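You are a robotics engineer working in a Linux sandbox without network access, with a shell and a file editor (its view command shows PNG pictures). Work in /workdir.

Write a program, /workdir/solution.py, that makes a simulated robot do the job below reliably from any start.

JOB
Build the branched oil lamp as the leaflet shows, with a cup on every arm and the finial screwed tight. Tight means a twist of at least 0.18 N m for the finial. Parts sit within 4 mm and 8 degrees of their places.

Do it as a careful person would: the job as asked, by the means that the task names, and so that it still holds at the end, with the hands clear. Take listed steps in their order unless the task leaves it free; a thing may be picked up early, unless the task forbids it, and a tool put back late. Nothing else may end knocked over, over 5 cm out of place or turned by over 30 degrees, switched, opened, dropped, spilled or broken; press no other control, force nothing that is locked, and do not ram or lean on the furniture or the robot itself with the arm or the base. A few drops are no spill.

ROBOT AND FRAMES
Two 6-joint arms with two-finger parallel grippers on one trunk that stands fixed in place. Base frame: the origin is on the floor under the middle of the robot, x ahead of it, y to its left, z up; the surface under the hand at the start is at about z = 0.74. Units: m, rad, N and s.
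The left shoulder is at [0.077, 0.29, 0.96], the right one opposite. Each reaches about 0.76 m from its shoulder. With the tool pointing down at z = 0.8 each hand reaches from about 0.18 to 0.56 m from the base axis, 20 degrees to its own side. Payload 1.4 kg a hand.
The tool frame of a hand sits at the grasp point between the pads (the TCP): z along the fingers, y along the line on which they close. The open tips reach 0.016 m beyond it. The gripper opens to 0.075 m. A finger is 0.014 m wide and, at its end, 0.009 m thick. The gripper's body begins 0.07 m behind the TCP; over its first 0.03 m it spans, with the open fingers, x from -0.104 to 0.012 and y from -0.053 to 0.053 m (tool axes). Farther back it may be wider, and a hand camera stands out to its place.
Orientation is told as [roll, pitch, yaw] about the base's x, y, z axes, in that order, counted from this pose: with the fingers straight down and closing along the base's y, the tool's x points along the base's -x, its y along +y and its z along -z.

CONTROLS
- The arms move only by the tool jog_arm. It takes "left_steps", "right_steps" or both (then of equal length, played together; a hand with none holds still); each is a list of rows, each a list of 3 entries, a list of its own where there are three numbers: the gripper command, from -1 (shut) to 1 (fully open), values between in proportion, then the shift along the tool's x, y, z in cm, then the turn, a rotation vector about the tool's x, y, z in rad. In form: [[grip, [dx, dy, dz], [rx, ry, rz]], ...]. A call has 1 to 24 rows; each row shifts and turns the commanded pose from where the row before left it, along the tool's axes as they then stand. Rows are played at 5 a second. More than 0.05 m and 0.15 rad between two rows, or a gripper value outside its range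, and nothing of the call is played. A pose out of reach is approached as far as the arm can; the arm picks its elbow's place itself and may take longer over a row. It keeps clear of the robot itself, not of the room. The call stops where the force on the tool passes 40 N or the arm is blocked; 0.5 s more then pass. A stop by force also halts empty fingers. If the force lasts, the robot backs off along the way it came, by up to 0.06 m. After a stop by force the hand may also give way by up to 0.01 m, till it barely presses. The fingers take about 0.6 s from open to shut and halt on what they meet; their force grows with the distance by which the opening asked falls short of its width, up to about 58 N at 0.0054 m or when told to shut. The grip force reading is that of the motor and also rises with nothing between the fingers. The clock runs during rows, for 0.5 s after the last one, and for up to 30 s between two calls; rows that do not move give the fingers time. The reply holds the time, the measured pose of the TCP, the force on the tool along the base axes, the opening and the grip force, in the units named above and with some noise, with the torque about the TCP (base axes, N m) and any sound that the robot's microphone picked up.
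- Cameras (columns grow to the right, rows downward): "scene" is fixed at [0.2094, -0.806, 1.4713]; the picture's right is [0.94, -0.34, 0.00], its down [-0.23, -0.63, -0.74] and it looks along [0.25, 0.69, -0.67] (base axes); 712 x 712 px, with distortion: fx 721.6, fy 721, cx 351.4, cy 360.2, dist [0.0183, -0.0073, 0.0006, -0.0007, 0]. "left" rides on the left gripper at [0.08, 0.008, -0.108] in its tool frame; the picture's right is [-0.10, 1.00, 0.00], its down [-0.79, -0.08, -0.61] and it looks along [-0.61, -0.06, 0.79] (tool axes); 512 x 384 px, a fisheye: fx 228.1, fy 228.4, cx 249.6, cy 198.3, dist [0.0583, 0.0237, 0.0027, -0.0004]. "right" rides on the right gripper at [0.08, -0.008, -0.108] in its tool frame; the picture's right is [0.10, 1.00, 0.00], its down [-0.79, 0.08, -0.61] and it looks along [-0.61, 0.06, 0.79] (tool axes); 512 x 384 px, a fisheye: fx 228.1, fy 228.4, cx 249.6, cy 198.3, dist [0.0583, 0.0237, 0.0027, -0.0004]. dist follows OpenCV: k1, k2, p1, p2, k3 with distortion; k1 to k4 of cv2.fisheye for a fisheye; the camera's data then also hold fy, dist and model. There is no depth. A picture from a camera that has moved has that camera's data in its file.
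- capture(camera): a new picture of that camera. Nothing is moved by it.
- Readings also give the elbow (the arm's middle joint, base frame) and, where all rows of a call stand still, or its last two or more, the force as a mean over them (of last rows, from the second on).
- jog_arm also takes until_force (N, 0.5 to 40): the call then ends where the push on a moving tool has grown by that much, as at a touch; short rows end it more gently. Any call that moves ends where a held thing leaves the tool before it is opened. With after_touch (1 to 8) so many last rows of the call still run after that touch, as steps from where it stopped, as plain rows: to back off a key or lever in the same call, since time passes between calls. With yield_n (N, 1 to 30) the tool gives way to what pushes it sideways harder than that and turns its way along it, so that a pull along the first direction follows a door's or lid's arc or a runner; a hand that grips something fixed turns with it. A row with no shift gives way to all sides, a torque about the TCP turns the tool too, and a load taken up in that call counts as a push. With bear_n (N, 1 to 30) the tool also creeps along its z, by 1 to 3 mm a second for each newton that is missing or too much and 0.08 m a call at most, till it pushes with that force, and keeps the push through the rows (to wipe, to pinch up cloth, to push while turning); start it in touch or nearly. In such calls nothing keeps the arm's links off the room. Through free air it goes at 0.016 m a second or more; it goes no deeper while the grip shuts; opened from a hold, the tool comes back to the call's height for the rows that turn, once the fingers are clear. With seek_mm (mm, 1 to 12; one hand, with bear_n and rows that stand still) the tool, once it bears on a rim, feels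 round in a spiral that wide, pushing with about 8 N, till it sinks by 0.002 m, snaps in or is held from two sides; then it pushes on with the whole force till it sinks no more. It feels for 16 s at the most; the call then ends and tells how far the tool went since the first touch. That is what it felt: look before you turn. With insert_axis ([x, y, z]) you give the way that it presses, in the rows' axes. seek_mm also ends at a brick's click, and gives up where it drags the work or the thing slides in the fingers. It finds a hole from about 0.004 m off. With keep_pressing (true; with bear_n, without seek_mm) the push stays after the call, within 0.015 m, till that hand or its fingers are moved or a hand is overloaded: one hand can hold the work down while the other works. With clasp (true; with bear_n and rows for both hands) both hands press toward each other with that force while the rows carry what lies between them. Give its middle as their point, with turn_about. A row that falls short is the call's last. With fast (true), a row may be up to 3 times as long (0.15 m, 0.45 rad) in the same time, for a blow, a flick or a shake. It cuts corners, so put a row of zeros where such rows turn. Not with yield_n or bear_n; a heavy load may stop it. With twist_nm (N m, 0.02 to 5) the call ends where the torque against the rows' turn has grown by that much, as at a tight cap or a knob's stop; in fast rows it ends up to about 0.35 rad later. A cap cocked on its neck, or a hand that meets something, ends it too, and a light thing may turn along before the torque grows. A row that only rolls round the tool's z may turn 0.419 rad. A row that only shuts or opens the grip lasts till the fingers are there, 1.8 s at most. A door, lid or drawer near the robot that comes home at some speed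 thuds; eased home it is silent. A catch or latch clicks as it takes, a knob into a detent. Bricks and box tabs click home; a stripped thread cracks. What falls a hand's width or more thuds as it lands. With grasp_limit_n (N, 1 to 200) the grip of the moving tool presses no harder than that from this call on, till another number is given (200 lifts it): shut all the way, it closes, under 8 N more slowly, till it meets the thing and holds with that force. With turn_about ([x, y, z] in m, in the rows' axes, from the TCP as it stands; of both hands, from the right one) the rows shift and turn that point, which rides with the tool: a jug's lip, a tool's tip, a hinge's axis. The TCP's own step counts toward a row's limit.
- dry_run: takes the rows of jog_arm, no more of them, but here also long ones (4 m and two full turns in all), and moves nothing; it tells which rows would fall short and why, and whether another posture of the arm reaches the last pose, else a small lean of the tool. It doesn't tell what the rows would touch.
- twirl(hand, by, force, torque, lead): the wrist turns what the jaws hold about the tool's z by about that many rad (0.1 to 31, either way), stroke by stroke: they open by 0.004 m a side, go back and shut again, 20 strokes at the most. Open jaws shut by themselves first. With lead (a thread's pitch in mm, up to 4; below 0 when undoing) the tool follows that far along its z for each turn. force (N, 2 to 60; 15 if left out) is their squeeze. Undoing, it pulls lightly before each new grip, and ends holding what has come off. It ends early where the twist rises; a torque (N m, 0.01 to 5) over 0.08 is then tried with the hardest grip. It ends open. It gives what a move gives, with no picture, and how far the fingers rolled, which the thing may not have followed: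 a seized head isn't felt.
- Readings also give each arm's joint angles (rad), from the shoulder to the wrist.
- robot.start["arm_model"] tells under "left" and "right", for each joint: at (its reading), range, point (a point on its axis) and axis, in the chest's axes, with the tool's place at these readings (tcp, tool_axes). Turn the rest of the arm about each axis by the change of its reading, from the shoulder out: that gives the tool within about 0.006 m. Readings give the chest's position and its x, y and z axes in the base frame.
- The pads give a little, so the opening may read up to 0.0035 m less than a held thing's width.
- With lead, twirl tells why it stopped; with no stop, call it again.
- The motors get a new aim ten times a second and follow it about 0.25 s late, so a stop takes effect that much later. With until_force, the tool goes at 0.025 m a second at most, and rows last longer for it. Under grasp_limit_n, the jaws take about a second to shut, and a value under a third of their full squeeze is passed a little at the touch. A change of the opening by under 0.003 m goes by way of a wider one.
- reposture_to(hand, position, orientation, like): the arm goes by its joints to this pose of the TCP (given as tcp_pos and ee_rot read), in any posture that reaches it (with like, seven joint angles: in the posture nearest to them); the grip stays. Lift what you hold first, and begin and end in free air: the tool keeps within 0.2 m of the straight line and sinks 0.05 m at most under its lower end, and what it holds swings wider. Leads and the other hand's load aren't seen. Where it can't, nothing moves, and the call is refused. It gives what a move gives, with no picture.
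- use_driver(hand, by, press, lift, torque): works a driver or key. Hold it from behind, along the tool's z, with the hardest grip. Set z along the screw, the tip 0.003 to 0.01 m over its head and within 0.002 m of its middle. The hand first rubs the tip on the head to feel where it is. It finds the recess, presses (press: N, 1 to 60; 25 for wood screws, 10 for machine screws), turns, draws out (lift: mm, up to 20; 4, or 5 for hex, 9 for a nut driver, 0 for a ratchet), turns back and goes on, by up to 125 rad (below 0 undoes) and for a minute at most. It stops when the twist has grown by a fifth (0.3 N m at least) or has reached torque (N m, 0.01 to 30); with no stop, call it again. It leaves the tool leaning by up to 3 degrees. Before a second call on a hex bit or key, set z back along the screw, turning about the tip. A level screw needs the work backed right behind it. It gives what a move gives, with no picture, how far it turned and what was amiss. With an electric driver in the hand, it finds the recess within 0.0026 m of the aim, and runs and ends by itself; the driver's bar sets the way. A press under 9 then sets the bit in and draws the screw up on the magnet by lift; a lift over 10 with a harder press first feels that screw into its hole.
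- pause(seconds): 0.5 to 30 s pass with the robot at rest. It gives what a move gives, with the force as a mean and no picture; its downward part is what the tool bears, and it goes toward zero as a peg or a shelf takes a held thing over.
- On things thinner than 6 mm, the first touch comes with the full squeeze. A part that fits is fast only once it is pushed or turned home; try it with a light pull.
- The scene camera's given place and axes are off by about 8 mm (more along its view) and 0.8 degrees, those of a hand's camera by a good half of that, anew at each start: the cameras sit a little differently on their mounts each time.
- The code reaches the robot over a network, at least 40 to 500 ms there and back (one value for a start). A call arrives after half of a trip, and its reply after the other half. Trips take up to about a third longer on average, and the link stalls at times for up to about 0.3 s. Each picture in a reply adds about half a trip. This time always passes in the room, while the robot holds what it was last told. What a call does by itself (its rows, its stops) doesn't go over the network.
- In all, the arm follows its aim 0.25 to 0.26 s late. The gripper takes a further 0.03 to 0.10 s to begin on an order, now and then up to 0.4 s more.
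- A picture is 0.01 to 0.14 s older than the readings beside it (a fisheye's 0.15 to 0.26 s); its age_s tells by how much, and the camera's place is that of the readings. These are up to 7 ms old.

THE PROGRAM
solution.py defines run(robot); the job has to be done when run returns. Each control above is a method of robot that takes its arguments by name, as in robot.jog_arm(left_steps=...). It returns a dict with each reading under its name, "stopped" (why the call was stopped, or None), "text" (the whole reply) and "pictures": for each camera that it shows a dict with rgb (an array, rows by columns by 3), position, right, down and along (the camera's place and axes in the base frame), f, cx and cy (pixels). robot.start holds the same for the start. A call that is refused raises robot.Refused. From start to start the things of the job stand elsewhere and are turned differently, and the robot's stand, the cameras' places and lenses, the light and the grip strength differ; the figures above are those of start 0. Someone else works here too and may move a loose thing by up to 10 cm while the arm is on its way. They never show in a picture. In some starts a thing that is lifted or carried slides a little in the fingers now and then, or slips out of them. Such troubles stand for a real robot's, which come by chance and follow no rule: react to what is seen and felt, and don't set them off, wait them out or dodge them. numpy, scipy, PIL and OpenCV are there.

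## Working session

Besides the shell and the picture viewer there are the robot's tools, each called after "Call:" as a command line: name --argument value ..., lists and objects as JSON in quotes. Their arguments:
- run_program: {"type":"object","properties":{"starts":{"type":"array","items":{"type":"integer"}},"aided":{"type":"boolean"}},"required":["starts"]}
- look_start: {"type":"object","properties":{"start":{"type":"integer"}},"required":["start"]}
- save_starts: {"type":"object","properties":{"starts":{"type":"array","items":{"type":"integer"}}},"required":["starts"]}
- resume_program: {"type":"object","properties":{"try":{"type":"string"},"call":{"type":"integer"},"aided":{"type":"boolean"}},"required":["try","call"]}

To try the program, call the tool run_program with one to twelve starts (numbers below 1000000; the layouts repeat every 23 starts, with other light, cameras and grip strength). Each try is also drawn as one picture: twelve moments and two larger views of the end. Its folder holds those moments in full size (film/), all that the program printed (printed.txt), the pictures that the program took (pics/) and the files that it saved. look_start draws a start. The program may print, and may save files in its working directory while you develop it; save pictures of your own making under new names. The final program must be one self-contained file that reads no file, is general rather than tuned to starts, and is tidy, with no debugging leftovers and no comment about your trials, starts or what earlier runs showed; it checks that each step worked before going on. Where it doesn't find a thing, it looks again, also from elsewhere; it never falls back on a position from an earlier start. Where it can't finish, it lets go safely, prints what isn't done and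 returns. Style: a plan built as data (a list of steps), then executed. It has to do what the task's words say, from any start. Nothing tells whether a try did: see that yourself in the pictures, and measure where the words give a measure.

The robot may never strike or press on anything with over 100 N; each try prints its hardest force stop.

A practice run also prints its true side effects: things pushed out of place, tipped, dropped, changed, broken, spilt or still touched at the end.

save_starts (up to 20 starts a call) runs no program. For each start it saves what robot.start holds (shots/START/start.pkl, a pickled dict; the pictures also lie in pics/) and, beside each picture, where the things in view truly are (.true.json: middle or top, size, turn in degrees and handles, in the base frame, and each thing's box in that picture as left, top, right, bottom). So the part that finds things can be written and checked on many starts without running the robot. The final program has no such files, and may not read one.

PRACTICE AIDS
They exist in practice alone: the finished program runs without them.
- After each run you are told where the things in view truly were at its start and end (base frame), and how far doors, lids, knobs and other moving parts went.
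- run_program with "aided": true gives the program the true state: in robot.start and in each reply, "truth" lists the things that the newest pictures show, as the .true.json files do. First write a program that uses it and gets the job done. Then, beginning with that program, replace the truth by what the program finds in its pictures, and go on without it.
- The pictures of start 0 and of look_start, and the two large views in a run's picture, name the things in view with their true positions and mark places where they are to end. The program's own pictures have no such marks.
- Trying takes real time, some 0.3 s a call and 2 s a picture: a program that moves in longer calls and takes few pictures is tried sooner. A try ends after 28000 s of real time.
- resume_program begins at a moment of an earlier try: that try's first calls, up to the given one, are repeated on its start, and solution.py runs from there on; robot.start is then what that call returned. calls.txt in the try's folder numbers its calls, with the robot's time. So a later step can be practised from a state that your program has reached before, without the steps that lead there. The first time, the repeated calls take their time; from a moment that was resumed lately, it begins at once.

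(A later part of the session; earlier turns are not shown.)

```bash
cd /workdir; cat src/head.py src/kin.py src/cam.py src/table.py
```

```text
from functools import cached_property

import numpy as np
import cv2
from numpy.lib.stride_tricks import sliding_window_view
from scipy import fft, ndimage, sparse
from scipy.optimize import least_squares
from scipy.sparse.csgraph import dijkstra
from scipy.sparse.linalg import spsolve
from scipy.spatial import ConvexHull, cKDTree
from scipy.spatial.transform import Rotation


# ---------------------------------------------------------------- poses

EX, EY, EZ = np.eye(3)
DOWN = np.diag([-1.0, 1.0, -1.0])        # tool axes with the fingers straight down
TABLE = 0.74


def unit(v):
    v = np.asarray(v, float)
    return v / np.linalg.norm(v, axis=-1, keepdims=True)


def wrap(a):
    return (a + np.pi) % (2 * np.pi) - np.pi


def rot(v):
    """Rotation matrix of a rotation vector."""
    return cv2.Rodrigues(np.asarray(v, float).reshape(3, 1))[0]


def rotvec(R):
    return Rotation.from_matrix(R).as_rotvec()


def spin(axis, angle):
    """Rotation(s) about the x, y or z axis (0, 1, 2); angle may be an array."""
    angle = np.asarray(angle, float)
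    c, s = np.cos(angle), np.sin(angle)
    R = np.zeros(angle.shape + (3, 3))
    i, j = (axis + 1) % 3, (axis + 2) % 3
    R[..., axis, axis] = 1
    R[..., i, i] = R[..., j, j] = c
    R[..., j, i], R[..., i, j] = s, -s
    return R


def swing(a, b):
    """The least rotation that takes the direction a to b."""
    axis = np.cross(a, b)
    if np.linalg.norm(axis) < 1e-6:
        axis = np.cross(a, np.eye(3)[np.abs(a).argmin()])
    return rot(unit(axis) * np.arccos(np.clip(unit(a) @ unit(b), -1, 1)))


def pose(R=None, p=(0, 0, 0)):
    R = np.eye(3) if R is None else np.asarray(R, float)
    p = np.asarray(p, float)
    T = np.zeros(np.broadcast_shapes(R.shape[:-2], p.shape[:-1]) + (4, 4))
    T[..., :3, :3], T[..., :3, 3], T[..., 3, 3] = R, p, 1
    return T


def shift(x=0.0, y=0.0, z=0.0):
    return pose(p=(x, y, z))


def inv(T):
    Rt = np.swapaxes(T[..., :3, :3], -1, -2)
    return pose(Rt, -(Rt @ T[..., :3, 3:])[..., 0])


def apply(T, points):
    return np.asarray(points, float) @ np.swapaxes(T[..., :3, :3], -1, -2) + (
        T[:3, 3] if T.ndim == 2 else T[..., None, :3, 3])


def moved(T, d):
    """The pose T shifted by d along the base axes."""
    T = T.copy()
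    T[..., :3, 3] += d
    return T


def twist(x):
    """Pose from six numbers: a shift and a rotation vector."""
    return pose(rot(x[3:6]), x[:3])


def untwist(T):
    return np.r_[T[:3, 3], rotvec(T[:3, :3])]


def gap(A, B):
    """Distance and angle between two poses."""
    d = untwist(inv(A) @ B)
    return np.linalg.norm(d[:3]), np.linalg.norm(d[3:])


def between(A, B, s):
    return A @ twist(s * untwist(inv(A) @ B))


# ---------------------------------------------------------------- kinematics

SIDES = ('left', 'right')
SIGN = {'left': 1.0, 'right': -1.0}
Q_LOW = np.array([-2.583, -1.535, 0.035, -1.535, 0.035, -2.059])
Q_HIGH = np.array([3.019, 2.059, 3.054, 1.535, 3.106, 2.059])
UPPER_ARM, FOREARM, WRIST_DROP = 0.264, np.array([0.245, 0.0, 0.06]), 0.074
WRIST_IN_TOOL = np.array([-0.044, 0.0, -0.1663])


def shoulder(side):
    return np.array([0.06, 0.3 * SIGN[side], 0.96])


def link_frames(side, q):
    """Poses of the six links (the last one is the tool) for joint angles q (..., 6)."""
    q, s = np.asarray(q, float), SIGN[side]
    f1 = pose(spin(2, -s * q[..., 0]), shoulder(side))
    f2 = f1 @ pose(spin(1, q[..., 1]), (0.02, 0, 0))
    f3 = f2 @ pose(spin(1, q[..., 2] - np.pi / 2), (0, 0, UPPER_ARM))
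    f4 = f3 @ pose(spin(1, q[..., 3] - np.pi / 2), FOREARM)
    f5 = f4 @ pose(spin(0, s * (q[..., 4] - np.pi / 2)), (0, 0, -WRIST_DROP))
    f6 = f5 @ pose(spin(2, s * q[..., 5]) @ DOWN) @ pose(p=-WRIST_IN_TOOL)
    return f1, f2, f3, f4, f5, f6


def forward(side, q):
    return link_frames(side, q)[5]


def inverse(side, T):
    """Joint angles for tool poses T (..., 4, 4), and how far (rad) they keep from the joints' ends."""
    s, R = SIGN[side], T[..., :3, :3]
    w = T[..., :3, 3] + R @ WRIST_IN_TOOL - shoulder(side)
    azimuth = np.arctan2(w[..., 1], w[..., 0])
    M = spin(2, -azimuth) @ R @ DOWN
    pitch = np.arctan2(M[..., 0, 2], M[..., 2, 2])
    sway = -np.arcsin(np.clip(M[..., 1, 2], -1, 1))
    roll = np.arctan2(M[..., 1, 0], M[..., 1, 1])
    u = np.hypot(w[..., 0], w[..., 1]) - 0.02 + WRIST_DROP * np.sin(pitch)
    v = w[..., 2] + WRIST_DROP * np.cos(pitch)
    a, b = UPPER_ARM, np.linalg.norm(FOREARM)
    cosine = (u * u + v * v - a * a - b * b) / (2 * a * b)
    bend = np.arccos(np.clip(cosine, -1, 1))
    lean = np.arctan2(u, v) - np.arctan2(b * np.sin(bend), a + b * np.cos(bend))
    elbow = bend + np.arctan2(FOREARM[2], FOREARM[0])
    q = np.stack([-s * azimuth, lean, elbow, wrap(pitch - lean - elbow + np.pi),
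                  np.pi / 2 + s * sway, s * roll], -1)
    room = np.minimum(q - Q_LOW, Q_HIGH - q).min(-1)
    room = np.minimum(room, np.where(cosine < 1, bend - 0.3, -0.3 - (cosine - 1)))
    return q, room


# ---------------------------------------------------------------- cameras

class Lens:
    """Projection between camera coordinates and pixels, for both lens models."""

    def __init__(self, picture):
        self.f = np.array([picture['f'], picture.get('fy', picture['f'])], float)
        self.c = np.array([picture['cx'], picture['cy']], float)
        self.k = np.array(picture.get('dist', np.zeros(5)), float)
        self.fisheye = picture.get('model') == 'fisheye'
        self.height, self.width = picture['rgb'].shape[:2]
        self._grid = None

    def project(self, X):
        x, y, z = X[..., 0], X[..., 1], X[..., 2]
        k = self.k
        if self.fisheye:
            r = np.sqrt(x * x + y * y) + 1e-12
            t = np.minimum(np.arctan2(r, z), 1.6)
            t2 = t * t
            s = t * (1 + t2 * (k[0] + t2 * (k[1] + t2 * (k[2] + t2 * k[3])))) / r
            u, v = x * s, y * s
        else:
            z = np.maximum(z, 1e-3)
            x, y = np.clip(x / z, -1.5, 1.5), np.clip(y / z, -1.5, 1.5)
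            r2 = x * x + y * y
            s = 1 + r2 * (k[0] + r2 * (k[1] + r2 * k[4]))
            u = x * s + 2 * k[2] * x * y + k[3] * (r2 + 2 * x * x)
            v = y * s + 2 * k[3] * x * y + k[2] * (r2 + 2 * y * y)
        return np.stack([u * self.f[0] + self.c[0], v * self.f[1] + self.c[1]], -1)

    def rays(self, uv):
        d = (np.asarray(uv, float) - self.c) / self.f
        k = self.k
        if self.fisheye:
            r = np.linalg.norm(d, axis=-1) + 1e-12
            t = r.copy()
            for _ in range(8):
                t2 = t * t
                t -= (t * (1 + t2 * (k[0] + t2 * (k[1] + t2 * (k[2] + t2 * k[3])))) - r) / (
                    1 + t2 * (3 * k[0] + t2 * (5 * k[1] + t2 * (7 * k[2] + t2 * 9 * k[3]))))
            return np.concatenate([d * (np.sin(t) / r)[..., None], np.cos(t)[..., None]], -1)
        X = np.concatenate([d, np.ones(d.shape[:-1] + (1,))], -1)
        for _ in range(5):
            X[..., :2] += d - (self.project(X) - self.c) / self.f
        return unit(X)

    @property
    def grid(self):
        """The ray of every pixel."""
        if self._grid is None:
            self._grid = self.rays(np.stack(np.meshgrid(np.arange(self.width), np.arange(self.height)), -1))
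        return self._grid


def stated_pose(picture):
    u, _, vt = np.linalg.svd(np.c_[picture['right'], picture['down'], picture['along']])
    return pose(u @ vt, picture['position'])


def pixel_rates(lens, X):
    """How the pixels of camera-frame points X move as the points do: (N, 2, 3)."""
    base = lens.project(X)
    return base, np.stack([(lens.project(X + 1e-6 * e) - base) * 1e6 for e in np.eye(3)], -1)


def point_rates(X):
    """How points X move under a small twist of their frame: (N, 3, 6)."""
    J = np.zeros((len(X), 3, 6))
    J[:, :, :3] = np.eye(3)
    J[:, :, 3:] = np.cross(np.eye(3)[None], X[:, None, :]).transpose(0, 2, 1)
    return J


def spread(millimetres, degrees, at=np.eye(4)):
    """Information matrix of a pose that is known to so many mm and degrees, in the frame in which it is given."""
    sigma = np.r_[np.broadcast_to(millimetres, 3) * 1e-3, np.radians(np.broadcast_to(degrees, 3))]
    root = np.kron(np.eye(2), at[:3, :3])
    root[:3, 3:] = np.cross(at[:3, 3], at[:3, :3].T).T
    return root.T @ (root / sigma[:, None] ** 2)


def loosened(information, millimetres, degrees):
    return np.linalg.inv(np.linalg.inv(information) + np.linalg.inv(spread(millimetres, degrees)))


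class Guess:
    """An uncertain pose."""

    def __init__(self, at, information):
        self.at, self.information = at, information


class View:
    """A picture with its camera's pose and what its colours show."""

    def __init__(self, picture, lens, camera, side):
        self.lens, self.at, self.side = lens, camera, side
        self.information = spread(15, 3)
        self.rgb = np.asarray(picture['rgb'])
        self.hidden = np.zeros(self.rgb.shape[:2], bool)
        self.tint = None
        self.marks = None

    @cached_property
    def clear(self):
        """One where the picture shows the room, away from its border and the gripper."""
        lit = cv2.morphologyEx((self.rgb.max(-1) > 12).astype(np.uint8), cv2.MORPH_CLOSE, np.ones((9, 9), np.uint8))
        return cv2.erode(lit * ~self.hidden, np.ones((5, 5), np.uint8), borderValue=0).astype(np.float32)

    @cached_property
    def shades(self):
        """Red, green and blue from zero to one, and how much like brass each pixel is."""
        rgb = cv2.GaussianBlur(self.rgb.astype(np.float32), (0, 0), 0.5) / 255
        return np.dstack([rgb, self.brass])

    @cached_property
    def brass(self):
        red, yellow = self.ratios(0.5)
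        return np.clip(yellow / 0.7, 0, 1)

    @cached_property
    def evidence(self):
        """From one where the picture shows brass to minus one where it shows something else; zero where it is blind."""
        yellow, green = self.ratios(0.5)[1], self.rgb[..., 1].copy()
        ground = cv2.morphologyEx(cv2.medianBlur(yellow, 5), cv2.MORPH_CLOSE, np.ones((9, 9)))
        ground = np.clip(cv2.morphologyEx(ground, cv2.MORPH_OPEN, np.ones((25, 25))), 0, 0.34)
        brass = np.clip((yellow - ground * np.clip((215.0 - green) / 30, 0, 1) - 0.1) / 0.25, 0, 1)
        glare = np.clip((green / (cv2.medianBlur(green, 31) + 1.0) - 1.2) / 0.2, 0, 1) * (yellow > -0.1)
        glare = np.maximum(glare, self.rgb[..., 0] > 252) * cv2.dilate(brass, np.ones((7, 7)))
        return ((2 * np.maximum(brass, 0.8 * glare) - 1) * self.clear).astype(np.float32)

    def ratios(self, blur=0.0):
        """Log of red over green and of green over blue, counted from the table's colour."""
        rgb = self.rgb.astype(np.float32)
        light = np.log((cv2.GaussianBlur(rgb, (0, 0), blur) if blur else rgb) + 4)
        red, yellow = light[..., 0] - light[..., 1], light[..., 1] - light[..., 2]
        if self.tint is None:
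            reddish = (red > 0.35) & (yellow < 0.3) & (rgb[..., 0] > 50)
            enough = reddish.sum() > 2000
            self.tint = (np.median(red[reddish]), np.median(yellow[reddish])) if enough else (0.5, 0.13)
        return red - self.tint[0], yellow - self.tint[1]

    def table(self):
        red, yellow = self.ratios(0.8)
        return (np.abs(red) < 0.15) & (np.abs(yellow) < 0.09) & (self.rgb[..., 0] > 45) & ~self.hidden

    def pixels(self, points):
        return self.lens.project(apply(inv(self.at), points))

    def sample(self, image, points, outside=0):
        """The image's values where the points lie in the picture."""
        uv = self.pixels(points).reshape(-1, 2)
        return sample(image, uv, outside).reshape(np.shape(points)[:-1] + image.shape[2:])


def sample(image, uv, outside=0):
    """Bilinear samples of an image at any number of pixels (N, 2)."""
    n = len(uv)
    padded = np.zeros((-(-max(n, 1) // 1024) * 1024, 2), np.float32)
    padded[:n] = uv
    out = cv2.remap(image, padded.reshape(-1, 1024, 2), None, cv2.INTER_LINEAR,
                    borderMode=cv2.BORDER_CONSTANT, borderValue=outside)
    return out.reshape((-1,) + image.shape[2:])[:n]


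# ---------------------------------------------------------------- the table's mottling as a map

class TableMap:
    """A mosaic of the table top, by which a picture tells where its camera truly is."""
    CORNER, CELL, SHAPE, TILE = np.array([0.12, -0.88]), 0.001, (720, 1600), 8

    def __init__(self, views):
        self.total, self.weight, self.texture = np.zeros((3,) + self.SHAPE, np.float32)
        for view in views:
            self.add(view)

    def points(self, cells):
        cells = np.asarray(cells, float)
        return np.concatenate([self.CORNER + cells * self.CELL, np.full(cells.shape[:-1] + (1,), TABLE)], -1)

    def flatten(self, view, camera):
        """The picture laid on the table: the window it covers, its texture, and the worth of each cell."""
        t = self.TILE
        rows, cols = np.meshgrid(*(np.arange(n // t) * t + (t - 1) / 2 for n in self.SHAPE), indexing='ij')
        X = apply(inv(camera), self.points(np.stack([rows, cols], -1)))
        uv = view.lens.project(X).astype(np.float32)
        grain = (X * X).sum(-1) / max(camera[2, 3] - TABLE, 0.01) / view.lens.f[0]
        bare = cv2.erode(view.table().astype(np.uint8), np.ones((5, 5), np.uint8))
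        i, j = np.nonzero(cv2.remap(bare, uv, None, cv2.INTER_NEAREST) * (grain < 0.0035))
        if len(i) < 20:
            return None
        box = np.s_[max(i.min() - 2, 0):i.max() + 3, max(j.min() - 2, 0):j.max() + 3]
        window = tuple(slice(b.start * t, b.start * t + n * t) for b, n in zip(box, grain[box].shape))
        uv = cv2.resize(uv[box], None, fx=t, fy=t, interpolation=cv2.INTER_LINEAR)
        grain = cv2.resize(grain[box].astype(np.float32), None, fx=t, fy=t)
        shade = cv2.GaussianBlur(np.log(view.rgb[..., 1:].sum(-1, dtype=np.float32) + 8), (0, 0), 0.6)
        shade = cv2.remap(shade, uv, None, cv2.INTER_LINEAR)
        seen = cv2.remap(bare, uv, None, cv2.INTER_NEAREST) * (grain < 0.0035).astype(np.uint8)
        seen = cv2.erode(seen, np.ones((5, 5), np.uint8)).astype(np.float32)
        fine, coarse = (cv2.GaussianBlur(shade * seen, (0, 0), s) / (cv2.GaussianBlur(seen, (0, 0), s) + 1e-4)
                        for s in (1.3, 5.0))
        return window, np.clip(fine - coarse, -0.08, 0.08) * seen, seen / (grain * 1000 + 1) ** 4

    def add(self, view):
        flat = self.flatten(view, view.at)
        if flat:
            window, texture, worth = flat
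            self.total[window] += texture * worth
            self.weight[window] += worth
            self.texture[window] = self.total[window] / (self.weight[window] + 1e-9)

    def match(self, view, camera, half, reach, step, likeness=0.5, most=260):
        """Patches of the mosaic found again in the picture: their cells and their pixels."""
        flat = self.flatten(view, camera)
        if not flat:
            return np.zeros((0, 2), int), np.zeros((0, 2))
        window, texture, worth = flat
        known, corner, rim = self.texture[window], np.array([w.start for w in window]), half + reach
        shared = cv2.blur(((worth > 0) & (self.weight[window] > 0)).astype(np.float32), (2 * half + 1,) * 2)
        first = -corner % step
        cells = np.argwhere(shared[first[0]::step, first[1]::step] > 0.55) * step + first
        cells = cells[::1 + len(cells) // most]
        if not len(cells):
            return cells, np.zeros((0, 2))
        side, span = 2 * half + 1, 2 * reach + 1
        size, n = (fft.next_fast_len(2 * rim + 1, True),) * 2, np.arange(len(cells))
        energy = cv2.boxFilter(texture * texture, -1, (side, side), normalize=False, borderType=cv2.BORDER_CONSTANT)
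        patch, area, energy = (sliding_window_view(np.pad(image, r), (2 * r + 1,) * 2)[cells[:, 0], cells[:, 1]]
                               for image, r in ((known, half), (texture, rim), (energy, reach)))
        c = fft.irfft2(fft.rfft2(area, size) * np.conj(fft.rfft2(patch, size)), size)[:, :span, :span]
        c /= np.sqrt(np.maximum(energy, 1e-3) * (patch * patch).sum((1, 2), keepdims=True) + 1e-9)
        peak = np.stack(np.unravel_index(c.reshape(len(c), -1).argmax(1), (span, span)), -1)
        a, b = np.clip(peak, 1, span - 2).T
        top = c[n, a, b]
        fraction = [(lo - hi) / (2 * (lo + hi) - 4 * top - 1e-9)
                    for lo, hi in ((c[n, a - 1, b], c[n, a + 1, b]), (c[n, a, b - 1], c[n, a, b + 1]))]
        good = (top > likeness) & (peak[:, 0] == a) & (peak[:, 1] == b)
        found = self.points((cells + corner + peak - reach + np.transpose(fraction))[good])
        return cells[good] + corner, view.lens.project(apply(inv(camera), found))

    def locate(self, view, wide=False):
        """Corrects the view's camera pose by the mosaic; tells whether that worked."""
        stages = ((24, 48, 32, 6.0), (20, 12, 24, 1.5)) if wide else ((18, 9, 20, 1.5),)
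        camera = view.at
        for half, reach, step, slack in stages + ((14, 3, 16, 0.4),):
            cells, uv = self.match(view, camera, half, reach, step)
            if len(cells) < 10:
                return False
            for scale in (4 * slack, 2 * slack, slack, slack, slack):
                X = apply(inv(camera), self.points(cells))
                at, rates = pixel_rates(view.lens, X)
                J, miss = -rates @ point_rates(X), at - uv
                weight = 1 / (1 + (miss ** 2).sum(1) / scale ** 2) ** 2 / 0.5 ** 2
                H = np.einsum('n,nia,nib->ab', weight, J, J) + view.information
                pull = np.einsum('n,nia,ni->a', weight, J, miss) + view.information @ untwist(inv(view.at) @ camera)
                camera = camera @ twist(-np.linalg.solve(H, pull))
        good = np.linalg.norm(miss, axis=1) < 0.8
        if good.sum() < max(10, 0.4 * len(good)):
            return False
        view.at, view.information, view.marks = camera, loosened(H, 0.15, 0.03), (cells[good], uv[good])
        return True

    def adjust(self, views):
        """Bundle adjustment of the views' cameras and of the table's patches that they share."""
        matches = [self.match(v, v.at, 14, 4, 24, likeness=0.6, most=10000) for v in views]
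        owner = np.concatenate([np.full(len(cells), k) for k, (cells, _) in enumerate(matches)])
        uv = np.vstack([m[1] for m in matches])
        cells, patch = np.unique(np.vstack([m[0] for m in matches]), axis=0, return_inverse=True)
        patch, points, n = patch.ravel(), self.points(cells), len(views)
        cameras = np.array([v.at for v in views])
        columns = np.c_[owner[:, None] * 6 + np.arange(6), 6 * n + patch[:, None] * 2 + np.arange(2)]
        for scale in (1.0, 1.0, 0.5, 0.3, 0.3, 0.3):
            back = inv(cameras)[owner]
            X = np.einsum('nij,nj->ni', back[:, :3, :3], points[patch]) + back[:, :3, 3]
            at, rates = pixel_rates(views[0].lens, X)
            weight = 1 / np.sqrt(1 + ((at - uv) ** 2).sum(1) / scale ** 2)
            J = np.concatenate([-rates @ point_rates(X), (rates @ back[:, :3, :3])[..., :2]], -1)
            J = sparse.csr_matrix(((J * weight[:, None, None]).ravel(),
                                   (np.repeat(np.arange(2 * len(X)), 8), np.repeat(columns, 2, 0).ravel())),
                                  shape=(2 * len(X), 6 * n + 2 * len(points)))
            step = -spsolve((J.T @ J + 30 * sparse.eye(J.shape[1])).tocsc(), J.T @ ((at - uv) * weight[:, None]).ravel())
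            cameras = cameras @ np.array([twist(x) for x in step[:6 * n].reshape(n, 6)])
            points[:, :2] += step[6 * n:].reshape(-1, 2)
        for view, camera in zip(views, cameras):
            view.at = camera


# ---------------------------------------------------------------- where the hand truly is

MOUNT = {'left': twist(np.array([0.0801, 0.0078, -0.1075, -0.4972, -0.5468, 1.6012])),
         'right': twist(np.array([0.0799, -0.0082, -0.1078, -0.5345, -0.4838, 1.4146]))}
LINK_MASSES = ((1, 1.2, (0, 0, 0.13)), (2, 1.0, (0.12, 0, 0.05)), (3, 0.45, (0.04, 0, -0.06)),
               (4, 0.4, (0, 0, -0.03)), (5, 0.7, (-0.044, 0, -0.09)))


def gravity_torques(side, q):
    frames, s = link_frames(side, q), SIGN[side]
    axes = [-s * frames[0][..., :3, 2]] + [f[..., :3, 1] for f in frames[1:4]] + [s * frames[4][..., :3, 0]]
    torque = np.zeros(np.shape(q))
    for link, mass, centre in LINK_MASSES:
        at = frames[link][..., :3, :3] @ np.array(centre, float) + frames[link][..., :3, 3]
        for j in range(1, min(link, 4) + 1):
            arm = at - frames[j][..., :3, 3]
            torque[..., j] += 9.81 * mass * (arm[..., 0] * axes[j][..., 1] - arm[..., 1] * axes[j][..., 0])
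    return torque


class Linkage:
    """The true pose of a hand and its camera, from the motors' readings.

    Its numbers: the joints' offsets, the lean of the arm's base, the camera's seat, and each joint's
    sag under weight, play under weight and play against the way it last turned."""
    DEG, MM = np.radians(1), 0.001
    USUAL = np.r_[np.zeros(18), np.array([0, .04, .02, .2, .03, 0, 0, 0, 0, .2, .13, 0, -.11, -.01, -.01, -.02, -.04, -.03]) * DEG]
    DOUBT = np.r_[np.array([.5, .7, .7, 3, 1.5, 1.5]) * DEG, [3 * MM] * 3, np.array([.7, 1.2, .3]) * DEG,
                  [4 * MM] * 3, [.6 * DEG] * 3,
                  np.array([.001, .03, .05, .08, .06, .001, .001, .001, .001, .1, .07, .001, .04, .02, .02, .03, .03, .02]) * DEG]

    def __init__(self, side):
        self.side, self.numbers, self.sightings = side, self.USUAL.copy(), []

    def base(self, x):
        return shift(*shoulder(self.side)) @ twist(x[6:12]) @ shift(*-shoulder(self.side))

    def bend(self, q, way, x, torque=None):
        torque = gravity_torques(self.side, q) if torque is None else torque
        return x[:6] + x[18:24] * torque + x[24:30] * np.tanh(torque / 0.15) + x[30:] * way

    def frames(self, q, way):
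        base = self.base(self.numbers)
        return [base @ f for f in link_frames(self.side, q + self.bend(q, way, self.numbers))]

    def tool(self, q, way):
        return self.frames(q, way)[5]

    def joints(self, tool, way=0.0):
        """The readings at which the hand truly stands at this pose, and their room."""
        x = self.numbers
        q, room = inverse(self.side, inv(self.base(x)) @ tool)
        return q - self.bend(q, way, x), room

    @property
    def mount(self):
        return MOUNT[self.side] @ twist(self.numbers[12:18])

    def misfit(self, x, cameras, q, way, torque):
        """How the cameras of the sightings differ from the model's, in units of its usual error."""
        model = self.base(x) @ forward(self.side, q + self.bend(q, way, x, torque)) @ MOUNT[self.side] @ twist(x[12:18])
        turn = Rotation.from_matrix(cameras[:, :3, :3] @ np.swapaxes(model[:, :3, :3], 1, 2)).as_rotvec()
        return np.c_[(cameras[:, :3, 3] - model[:, :3, 3]) / 0.0005, turn / 0.0015].ravel()

    def record(self):
        cameras = np.array([v.at for v in self.sightings])
        q, way = np.array([v.q for v in self.sightings]), np.array([v.way for v in self.sightings])
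        return cameras, q, way, gravity_torques(self.side, q)

    def believable(self):
        """Drops the sightings that the model is far from explaining, and gives the rest."""
        if self.sightings:
            worst = np.abs(self.misfit(self.numbers, *self.record())).reshape(-1, 6).max(1)
            self.sightings = [view for view, miss in zip(self.sightings, worst) if miss < 15]
        return self.sightings

    def refit(self):
        record = self.record()
        start = (self.numbers - self.USUAL) / self.DOUBT
        fit = least_squares(lambda y: np.r_[self.misfit(self.USUAL + y * self.DOUBT, *record), y], start,
                            loss='soft_l1', f_scale=2.0, max_nfev=6)
        self.numbers = self.USUAL + fit.x * self.DOUBT


def calibrate(linkages):
    """Fits the linkages to their sightings, and shifts, turns and scales the sightings to suit."""
    records, middle = [k.record() for k in linkages], np.array([0.45, 0, TABLE])

    def regauged(cameras, g):
        out = cameras.copy()
        out[:, :3, 3] = (out[:, :3, 3] - middle) * (1 + 0.03 * g[3])
        return pose(spin(2, 0.05 * g[2]), middle + [0.03 * g[0], 0.03 * g[1], 0]) @ out

    def misfit(y):
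        return np.concatenate([k.misfit(k.USUAL + x * k.DOUBT, regauged(r[0], y), *r[1:])
                               for k, r, x in zip(linkages, records, y[4:].reshape(len(linkages), -1))] + [y])

    y = least_squares(misfit, np.zeros(4 + len(linkages) * len(Linkage.USUAL)),
                      loss='soft_l1', f_scale=2.0, max_nfev=25).x
    for k, r, x in zip(linkages, records, y[4:].reshape(len(linkages), -1)):
        k.numbers = k.USUAL + x * k.DOUBT
        for view, camera in zip(k.sightings, regauged(r[0], y)):
            view.at = camera
```

```bash
cd /workdir; cat src/shape.py src/fit.py src/body.py src/parts.py
```

```text
# ---------------------------------------------------------------- shapes

def pieces(length, size):
    return max(int(np.ceil(length / size - 1e-6)), 1)


def steps(length, size):
    """The middles of equal pieces of a length, as fractions of it."""
    n = pieces(length, size)
    return (np.arange(n) + 0.5) / n


def scattered(points, n):
    """Some of the points, as far from one another as can be."""
    chosen, distance = [0], np.full(len(points), np.inf)
    while len(chosen) < min(n, len(points)):
        distance = np.minimum(distance, np.linalg.norm(points - points[chosen[-1]], axis=1))
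        chosen.append(distance.argmax())
    return points[chosen]


class Shape:
    """A rigid form: convex solids, points on its skin, and samples of its edges.

    An edge sample is a point, the edge's direction, and the normals of the two faces that meet there."""
    FACES, berth = 14, 0.0

    def __init__(self, solids=(), skin=(), edges=()):
        self.solids = np.reshape(solids, (-1, self.FACES, 4))
        self.skin, self.edges = np.reshape(skin, (-1, 3)), np.reshape(edges, (-1, 4, 3))
        self.sharp = (self.edges[:, 2] * self.edges[:, 3]).sum(1) < 0.5
        self.middle = (self.skin.min(0) + self.skin.max(0)) / 2 if len(self.skin) else np.zeros(3)
        self.radius = np.linalg.norm(self.skin - self.middle, axis=1).max(initial=0.0)

    def __add__(self, other):
        return Shape(np.vstack([self.solids, other.solids]), np.vstack([self.skin, other.skin]),
                     np.vstack([self.edges, other.edges]))

    def placed(self, T):
        edges = self.edges @ T[:3, :3].T
        edges[:, 0] += T[:3, 3]
        return Shape(self.solids @ inv(T), apply(T, self.skin), edges)

    def depth(self, points):
        """About how far the points lie outside (below zero: inside)."""
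        return (points @ self.solids[:, :, :3].reshape(-1, 3).T + self.solids[:, :, 3].ravel()).reshape(
            points.shape[:-1] + self.solids.shape[:2]).max(-1).min(-1)

    def hides(self, points, eye, margin=0.0):
        """Which points the shape hides from the eye."""
        normals, level = self.solids[:, :, :3], self.solids[:, :, 3] - margin
        a = (points @ normals.reshape(-1, 3).T).reshape((len(points),) + level.shape) + level
        b = normals @ eye + level
        t = a / (a - b + 1e-12)
        enter, leave = np.where(a > 0, t, 0).max(-1), np.where(b > 0, t, 1).min(-1)
        return ((enter < leave) & ~((a > 0) & (b > 0)).any(-1)).any(-1)

    @cached_property
    def probes(self):
        """Points just inside the skin, and points a little way outside it."""
        cloud = self.middle + np.random.default_rng(0).uniform(-1, 1, (30000, 3)) * (np.ptp(self.skin, axis=0) / 2 + 0.008)
        depth = self.depth(cloud)
        return [scattered(cloud[(depth > a) & (depth < b)], 64) for a, b in ((-0.003, -0.0015), (0.0045, 0.007))]

    @cached_property
    def rests(self):
        """The directions, in its own axes, that point down when the shape lies on a flat ground."""
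        planes, centre = ConvexHull(self.skin).equations, self.skin.mean(0)
        height = -(planes[:, :3] @ centre + planes[:, 3])
        under = centre + height[:, None] * planes[:, :3]
        order = np.argsort(height)
        normals = planes[order[(under[order] @ planes[:, :3].T + planes[:, 3]).max(1) < 0.0003], :3]
        return normals[~np.triu(normals @ normals.T > 0.95, 1).any(0)]

    def tidied(self):
        """The shape without the edges and skin that lie inside it."""
        outward = self.edges[:, 0] + 0.0003 * unit(self.edges[:, 2] + self.edges[:, 3])
        return Shape(self.solids, self.skin[self.depth(self.skin) > -0.001], self.edges[self.depth(outward) > 0])


def hull_planes(corners):
    planes = ConvexHull(corners).equations
    planes = planes[np.unique(planes.round(5) + 0.0, axis=0, return_index=True)[1]]
    return planes[np.arange(Shape.FACES) % len(planes)]


def edge_samples(a, b, first, second):
    s = steps(np.linalg.norm(b - a), 0.002)[:, None]
    return np.stack(np.broadcast_arrays(a + s * (b - a), unit(b - a), first, second), 1)


def convex(corners, grain=0.004):
    """The convex solid that these corners span."""
    hull, skin, edges = ConvexHull(corners), [], []
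    for face, (corner_ids, neighbours) in enumerate(zip(hull.simplices, hull.neighbors)):
        triangle, normal = hull.points[corner_ids], hull.equations[face, :3]
        n = pieces(np.linalg.norm(triangle - np.roll(triangle, 1, 0), axis=1).max(), grain)
        skin.append(np.array([(i, j, n - i - j) for i in range(n + 1) for j in range(n + 1 - i)]) @ triangle / n)
        for k, other in enumerate(neighbours):
            if other > face and normal @ hull.equations[other, :3] < 0.999:
                edges.append(edge_samples(triangle[k - 1], triangle[k - 2], normal, hull.equations[other, :3]))
    skin = np.vstack([hull.points[hull.vertices]] + skin)
    keep = np.unique(np.round(skin / grain), axis=0, return_index=True)[1]
    return Shape(hull_planes(corners), skin[keep], np.vstack(edges))


def box(x, y, z, grain=0.004):
    """A box from its spans in mm; a single number is a width about zero."""
    spans = [(-s / 2, s / 2) if np.isscalar(s) else s for s in (x, y, z)]
    return convex(np.stack(np.meshgrid(*spans), -1).reshape(-1, 3) / 1000, grain)


def prism_edges(corners, low, high):
    """The edges of an upright prism over a polygon (mm, anticlockwise)."""
    bottom, top = (np.c_[corners, np.full(len(corners), z)] / 1000 for z in (low, high))
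    walls, edges = unit(np.cross(np.roll(top, -1, 0) - top, EZ)), []
    for k in range(len(corners)):
        edges += [edge_samples(top[k - 1], top[k], EZ, walls[k - 1]),
                  edge_samples(bottom[k - 1], bottom[k], -EZ, walls[k - 1])]
        if np.cross(walls[k - 1], walls[k])[2] > 0:
            edges.append(edge_samples(bottom[k], top[k], walls[k - 1], walls[k]))
    return np.vstack(edges)


def square_hole(x, side, z):
    """The mouth of a square hole in a top face (mm)."""
    corners = (np.array([(-1, -1, 0), (1, -1, 0), (1, 1, 0), (-1, 1, 0)]) * side / 2 + (x, 0, z)) / 1000
    return Shape(edges=[e for a, b in zip(corners, np.roll(corners, -1, 0))
                        for e in edge_samples(a, b, EZ, unit(np.cross(EZ, b - a)))])


def turned(profile, grain=0.004):
    """A solid of revolution about z from its profile: (radius, height) in mm, from below round to the top."""
    profile = np.array(profile, float) / 1000
    slope = unit(np.diff(profile, axis=0))
    normal = np.c_[slope[:, 1], -slope[:, 0]]
    n = 4 * max(pieces(2 * np.pi * profile[:, 0].max(), 0.012), 6)
    angles, half = np.arange(n) * 2 * np.pi / n, np.pi / n

    def ring(rz, angles):
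        return np.c_[rz[0] * np.cos(angles), rz[0] * np.sin(angles), np.full(len(angles), rz[1])]

    solids, skin, edges = [], [], []
    for k, (a, b) in enumerate(zip(profile[:-1], profile[1:])):
        if k and slope[k - 1] @ normal[k] > 0:
            edges.append(np.stack([ring(a, angles), ring((1, 0), angles + np.pi / 2),
                                   ring(normal[k - 1], angles), ring(normal[k], angles)], 1))
        if slope[k, 1] > 0.05:
            for s in steps(np.linalg.norm(b - a), 0.002):
                edges.append(np.stack([ring(a + s * (b - a), angles), ring(slope[k], angles),
                                       ring(normal[k], angles - half), ring(normal[k], angles + half)], 1))
            if b[1] > profile[:k + 1, 1].max():
                solids.append(hull_planes(np.vstack([ring(p, np.arange(12) * np.pi / 6) for p in (a, b)])))
        for s in np.linspace(0, 1, pieces(np.linalg.norm(b - a), grain), endpoint=False):
            at = a + s * (b - a)
            skin.append(ring(at, 2 * np.pi * steps(2 * np.pi * at[0], grain)))
    return Shape(solids, np.vstack(skin + [(0, 0, profile[-1, 1])]), np.vstack(edges))


def tube(a, b, radius):
    """A round bar in the xz plane between two points (x, z), in mm."""
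    along = np.subtract(b, a)
    bar = turned([(radius, 0), (radius, np.hypot(*along))])
    return bar.placed(pose(spin(1, np.arctan2(*along)), (a[0] / 1000, 0, a[1] / 1000)))


# ---------------------------------------------------------------- fitting shapes to pictures

class Sighting:
    """A shape in a picture. Its pose in the camera is a chain of uncertain poses, some of them inverted."""

    def __init__(self, view, shape, chain, blockers=(), brass=True):
        self.view, self.shape, self.chain, self.blockers, self.brass = view, shape, chain, blockers, brass
        self.support, self.count = 0.0, 0

    def links(self):
        return [inv(link.at) if inverted else link.at for link, inverted in self.chain]

    def relative(self):
        T = np.eye(4)
        for link in self.links():
            T = T @ link
        return T

    def choose(self, most=400):
        """Picks the edge samples that the camera should see: outlines and sharp creases."""
        T, edges, lens = self.relative(), self.shape.edges, self.view.lens
        eye = inv(T)[:3, 3]
        facing = np.einsum('nki,ni->nk', edges[:, 2:], unit(eye - edges[:, 0]))
        rim = facing[:, 0] * facing[:, 1] < 0
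        index = np.nonzero(rim | (self.shape.sharp & (facing.min(1) > 0.2)))[0]
        index = index[sample(self.view.clear, lens.project(apply(T, edges[index, 0]))) > 0.9]
        index = index[np.linspace(0, len(index) - 1, min(len(index), most)).astype(int)]
        outward = unit(edges[index, 2] + edges[index, 3])
        keep = ~self.shape.hides(edges[index, 0] + 0.0004 * outward, eye)
        index, outward = index[keep], outward[keep]
        for shape, at in self.blockers:
            if not len(index):
                break
            back = inv(at) @ self.view.at
            keep = ~shape.hides(apply(back @ T, edges[index, 0] + 0.001 * outward), back[:3, 3], 0.0007)
            index, outward = index[keep], outward[keep]
        self.index, self.outward, self.rim = index, outward, rim[index]

    def search(self, reach):
        """Looks across each chosen edge, this many pixels each way, for the edge in the picture."""
        T, edges, lens = self.relative(), self.shape.edges[self.index], self.view.lens
        at, rates = pixel_rates(lens, apply(T, edges[:, 0]))
        along, out = (np.einsum('nij,nj->ni', rates, d @ T[:3, :3].T) for d in (edges[:, 1], self.outward))
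        across = unit(along[:, ::-1] * (1, -1) + 1e-9)
        across *= np.where((across * out).sum(1) < 0, -1, 1)[:, None]
        offsets = np.arange(-np.ceil(reach) - 2, np.ceil(reach) + 2.1, 0.5)
        line = (at[:, None] + offsets[:, None] * across[:, None]).reshape(-1, 2)
        shade = sample(self.view.shades, line).reshape(len(at), len(offsets), 4)
        offset, self.strength, self.bare = locate_edges(shade, offsets, reach, self.rim & self.brass)
        self.across, self.found = across, at + offset[:, None] * across
        self.share = np.minimum(np.linalg.norm(along, axis=1) * 0.002 / 3, 1)

    def misses(self):
        """How far (pixels) the model's edges lie from the found ones, and the rates of that for each link."""
        links, X = self.links(), self.shape.edges[self.index, 0]
        inner = []
        for link in links[::-1]:
            inner.append(X)
            X = apply(link, X)
        at, rates = pixel_rates(self.view.lens, X)
        row, J = np.einsum('ni,nij->nj', self.across, rates), []
        for (_, inverted), link, local in zip(self.chain, links, inner[::-1]):
            if inverted:
                J.append(-np.c_[row, np.cross(apply(link, local), row)])
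            row = row @ link[:3, :3]
            if not inverted:
                J.append(np.c_[row, np.cross(local, row)])
        return ((at - self.found) * self.across).sum(1), J


def locate_edges(shade, offsets, reach, outline):
    """The likeliest edge on each line of samples: its offset, its strength, and whether brass ends there."""
    rise = shade[:, 2:] - shade[:, :-2]
    offsets, n = offsets[1:-1], np.arange(len(shade))
    brass = shade[..., 3]
    bare = outline & (brass[:, len(offsets) // 2:].min(1) < 0.3) & (brass[:, :len(offsets) // 2 + 2].max(1) > 0.6)
    fading = np.sqrt(2 * np.maximum(-rise[..., 3], 0) * np.maximum(rise[..., 2] - rise[..., 1], 0))
    score = np.where(bare[:, None], fading, np.linalg.norm(rise[..., :3], axis=-1))
    peak = (score[:, 1:-1] >= score[:, :-2]) & (score[:, 1:-1] > score[:, 2:]) & (np.abs(offsets[1:-1]) <= reach)
    rank = np.sqrt(score[:, 1:-1]) * peak * np.exp(-(offsets[1:-1] / reach) ** 2)
    k = rank.argmax(1) + 1
    low, top, high = score[n, k - 1], score[n, k], score[n, k + 1]
    fraction = np.clip((low - high) / (2 * (low + high) - 4 * top - 1e-9), -0.5, 0.5)
    return offsets[k] + 0.5 * fraction, top * peak[n, k - 1], bare


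def fit(sightings, reaches=(5, 3, 2)):
    """Moves all uncertain poses of the sightings till the edges agree; updates what is known of them."""
    unknowns = list({id(link): link for s in sightings for link, _ in s.chain}.values())
    place = {id(link): slice(6 * k, 6 * k + 6) for k, link in enumerate(unknowns)}
    priors = [link.at for link in unknowns]
    for reach in reaches:
        for s in sightings:
            s.choose()
        sightings = [s for s in sightings if len(s.index)]
        for s in sightings:
            s.search(reach)
        for scale in (reach / 2, reach / 3, reach / 4):
            H, pull = np.zeros((6 * len(unknowns),) * 2), np.zeros(6 * len(unknowns))
            for link, prior in zip(unknowns, priors):
                k = place[id(link)]
                H[k, k], pull[k] = link.information, link.information @ untwist(inv(prior) @ link.at)
            for s in sightings:
                miss, rates = s.misses()
                J = np.zeros((len(miss), len(pull)))
                for (link, _), rate in zip(s.chain, rates):
                    J[:, place[id(link)]] += rate
                trust = np.clip(s.strength / np.where(s.bare, 0.12, 0.08), 0, 1) ** 2
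                weight = s.share * trust / (1 + (miss / scale) ** 2) ** 2 / np.where(s.bare, 0.7, 0.8) ** 2
                H += J.T @ (J * weight[:, None])
                pull += J.T @ (miss * weight)
                s.count, s.support = len(miss), (trust * (np.abs(miss) < 0.9)).sum() / max(len(miss), 1)
            step = -np.linalg.solve(H, pull)
            for link in unknowns:
                link.at = link.at @ twist(step[place[id(link)]])
    doubt = np.linalg.inv(H)
    for link in unknowns:
        link.information = np.linalg.inv(doubt[place[id(link)], place[id(link)]])


# ---------------------------------------------------------------- the robot's own bulk

def finger(sign):
    """One finger, from the pad's plane outward: its slim end and its broad root."""
    levels = ((16, -7, 7, 9), (0, -10, 8, 9), (-24, -32, 9, 15), (-52, -92, 10, 23), (-70, -92, 10, 24))
    rings = np.array([[(x, sign * y, z) for x in (back, front) for y in (0, thick)] for z, back, front, thick in levels])
    return [convex(rings[span].reshape(-1, 3) / 1000, 0.008) for span in (np.s_[:3], np.s_[2:])]


def bulky(shape, berth):
    """The shape, marked as one that should keep further from things than a fingertip."""
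    shape.berth = berth
    return shape


FINGERS = {sign: finger(sign) for sign in (-1, 1)}
PALM = [bulky(box(*spans, 0.012), 0.002) for spans in (((-104, 12), 106, (-100, -70)), ((-78, -10), 68, (-200, -100)))]
CAMERA = [bulky(box(*spans, 0.012), 0.002) for spans in (((-10, 88), 8, (-122, -114)), ((62, 98), 28, (-127, -92)))]
LIMBS = [(link, bulky(box(*spans, 0.02), 0.008)) for link, spans in (
    (1, (76, 76, (60, 264))), (2, ((-45, 90), 90, (-45, 90))), (2, ((90, 245), 60, (30, 90))), (3, ((-35, 95), 76, (-110, 35))))]
CORNERS = np.array([(7, 0, 16), (-7, 0, 16), (-92, 0, -52), (-104, 0, -70), (98, 0, -92)]) / 1000
TRUNK = np.vstack([box((60, 130), 860, (760, 880), 0.02).skin, box((-20, 60), 140, (900, 1400), 0.02).skin])


def gripper(side, tool, width):
    """The solids of a gripper and their poses; tool may be a stack of poses."""
    camera = tool @ shift(y=0.008 * SIGN[side])
    return ([(shape, tool @ pose(p=np.multiply.outer(sign * width / 2, EY))) for sign in (-1, 1) for shape in FINGERS[sign]]
            + [(shape, tool) for shape in PALM] + [(shape, camera) for shape in CAMERA])


def whole_arm(side, frames, width):
    return gripper(side, frames[5], width) + [(shape, frames[k]) for k, shape in LIMBS]


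def skin_of(solids):
    return np.vstack([apply(at, shape.skin) for shape, at in solids] + [np.zeros((0, 3))])


class Obstacles:
    """What an arm has to keep clear of: the table, and clouds of points that each ask for an extra margin."""
    AMPLE = 0.03

    def __init__(self, *clouds, table=True):
        self.clouds = [(cKDTree(points), extra) for points, extra in clouds if len(points)]
        self.table = table

    def __add__(self, other):
        both = Obstacles(table=self.table or other.table)
        both.clouds = self.clouds + other.clouds
        return both

    def room(self, solids, enough=AMPLE, least=-0.004):
        """The clearance, from the least that matters up to what is enough, for each of a stack of poses of solids."""
        room = np.full(len(solids[0][1]), enough)
        for shape, poses in sorted(solids, key=lambda solid: -solid[0].berth):
            middles = poses[:, :3, :3] @ shape.middle + poses[:, :3, 3]
            if self.table and middles[:, 2].min() - shape.radius < TABLE + enough + 2 * shape.berth:
                room = np.minimum(room, (poses[:, 2, :3] @ shape.skin.T).min(1) + poses[:, 2, 3] - TABLE
                                  + 0.0015 - 2 * shape.berth)
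            for tree, extra in self.clouds:
                extra += shape.berth
                reach = shape.radius + enough + extra
                for k in np.nonzero((tree.query(middles, distance_upper_bound=reach)[0] < reach) & (room > least))[0]:
                    if len(shape.solids) == 1:
                        near = tree.data[tree.query_ball_point(middles[k], reach)]
                        free = shape.depth((near - poses[k, :3, 3]) @ poses[k, :3, :3]).min()
                    else:
                        skin = apply(poses[k], shape.skin[::2])
                        free = tree.query(skin, distance_upper_bound=enough + extra + 0.002)[0].min() - 0.002
                    room[k] = min(room[k], free - extra)
        return room


# ---------------------------------------------------------------- the parts (mm; each stands on its origin)

SOCKET = 21.0


def arm_bends(reach):
    return np.array([(0, 6.7), (0.326 * reach, 17.3), (0.62 * reach, 7), (reach - 5.5, 7), (reach - 1.6, 8.6),
                     (reach, 12.5), (reach, 21.5)])


def lamp_arm(reach):
    """An arm; its origin is where the block sits on the hub, and x points to the cup."""
    bends, shape = arm_bends(reach), box(7, 7, (-15.7, 0)) + box(11.2, 11.2, (0, 15.1))
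    for a, b in zip(bends, bends[1:]):
        shape += tube(a, b, 3.45)
    seat = turned([(0, 21), (5, 21), (9.4, 22.7), (9.4, 24.5), (2.8, 24.5), (2.8, 32), (0, 32)])
    return (shape + seat.placed(shift(x=reach / 1000))).tidied()


def hub(lobes):
    turns = [pose(spin(2, 2 * np.pi * k / lobes)) for k in range(lobes)]
    lobe = [(26.2, -11.1), (28.2, -10.3), (29.1, -8.2), (29.1, 8.2), (28.2, 10.3), (26.2, 11.1), (11.1, 11.1)]
    corners = np.vstack([lobe[:7 if lobes == 4 else 6] @ T[:2, :2].T for T in turns])
    body = sum((box(58, 22, (0, 18)).placed(T) for T in turns[:lobes // 2]), Shape()).tidied()
    holes = sum((square_hole(SOCKET, 7.7, 18).placed(T) for T in turns), square_hole(0, 8.9, 18))
    return Shape(body.solids, body.skin, prism_edges(corners, 0, 17.7)) + holes


def rod(side=8.0, taper=195.6, neck=201.8, top=217.6):
    square = np.array([(-1, -1), (1, -1), (1, 1), (-1, 1)]) / 2
    cone = np.vstack([np.c_[square * side, [taper] * 4], np.c_[square * 5.8, [neck] * 4]]) / 1000
    thread = turned([(0, neck), (3.7, neck), (3.7, top - 1.2), (2.7, top), (0, top)])
    return (box(side, side, (23, taper)) + convex(cone) + thread).tidied()


SHAPES = {
    'foot': turned([(0, 0), (73, 0), (73, 7.5), (45, 15), (14, 24), (0, 24)], 0.006),
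    'rod': rod(),
    'dish': turned([(0, 0), (47, 0), (58, 6.5), (61.5, 11), (60, 11), (47, 3), (12, 3), (12, 22), (6, 22), (6, 18)], 0.005),
    'short baluster': turned([(0, 0), (12, 0), (12.4, 3.3), (16.7, 9), (17.9, 15), (17, 20), (11.9, 27), (12.3, 30),
                              (6.1, 30), (6.1, 26)]),
    'tall baluster': turned([(0, 0), (12.4, 0), (12.4, 2.7), (9.4, 9), (9.2, 17.5), (13.2, 26), (13.4, 33.3), (9.4, 41.8),
                             (9.2, 51.3), (12.2, 56.4), (12.5, 60), (6.1, 60), (6.1, 56)]),
    'cross hub': hub(4),
    'straight hub': hub(2),
    'long arm': lamp_arm(85),
    'short arm': lamp_arm(48.6),
    'cup': turned([(0, 0), (9.5, 0), (9.2, 1.8), (7.2, 4.5), (7.6, 8.9), (15.4, 12.3), (19.4, 18.2), (20.5, 26.5),
                   (19.6, 27.8), (18, 22), (8, 13), (0, 12)]),
    'bowl': turned([(0, 0), (12.3, 0), (12.3, 2.3), (9.3, 8), (9.7, 15.7), (22.1, 23), (25.8, 28.1), (26.6, 36.8),
                    (25.4, 36.8), (20, 26), (9.5, 24), (9.5, 36.6), (6.2, 36.6), (6.2, 33)]),
    'finial': turned([(0, 0), (13.4, 0), (13.8, 11.8), (8.7, 16.4), (8.3, 18.1), (11.1, 24.2), (7.6, 33.4), (1.3, 45), (0, 45)]),
}
COUNTS = {kind: {'long arm': 4, 'short arm': 2, 'cup': 6}.get(kind, 1) for kind in SHAPES if kind != 'rod'}
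```

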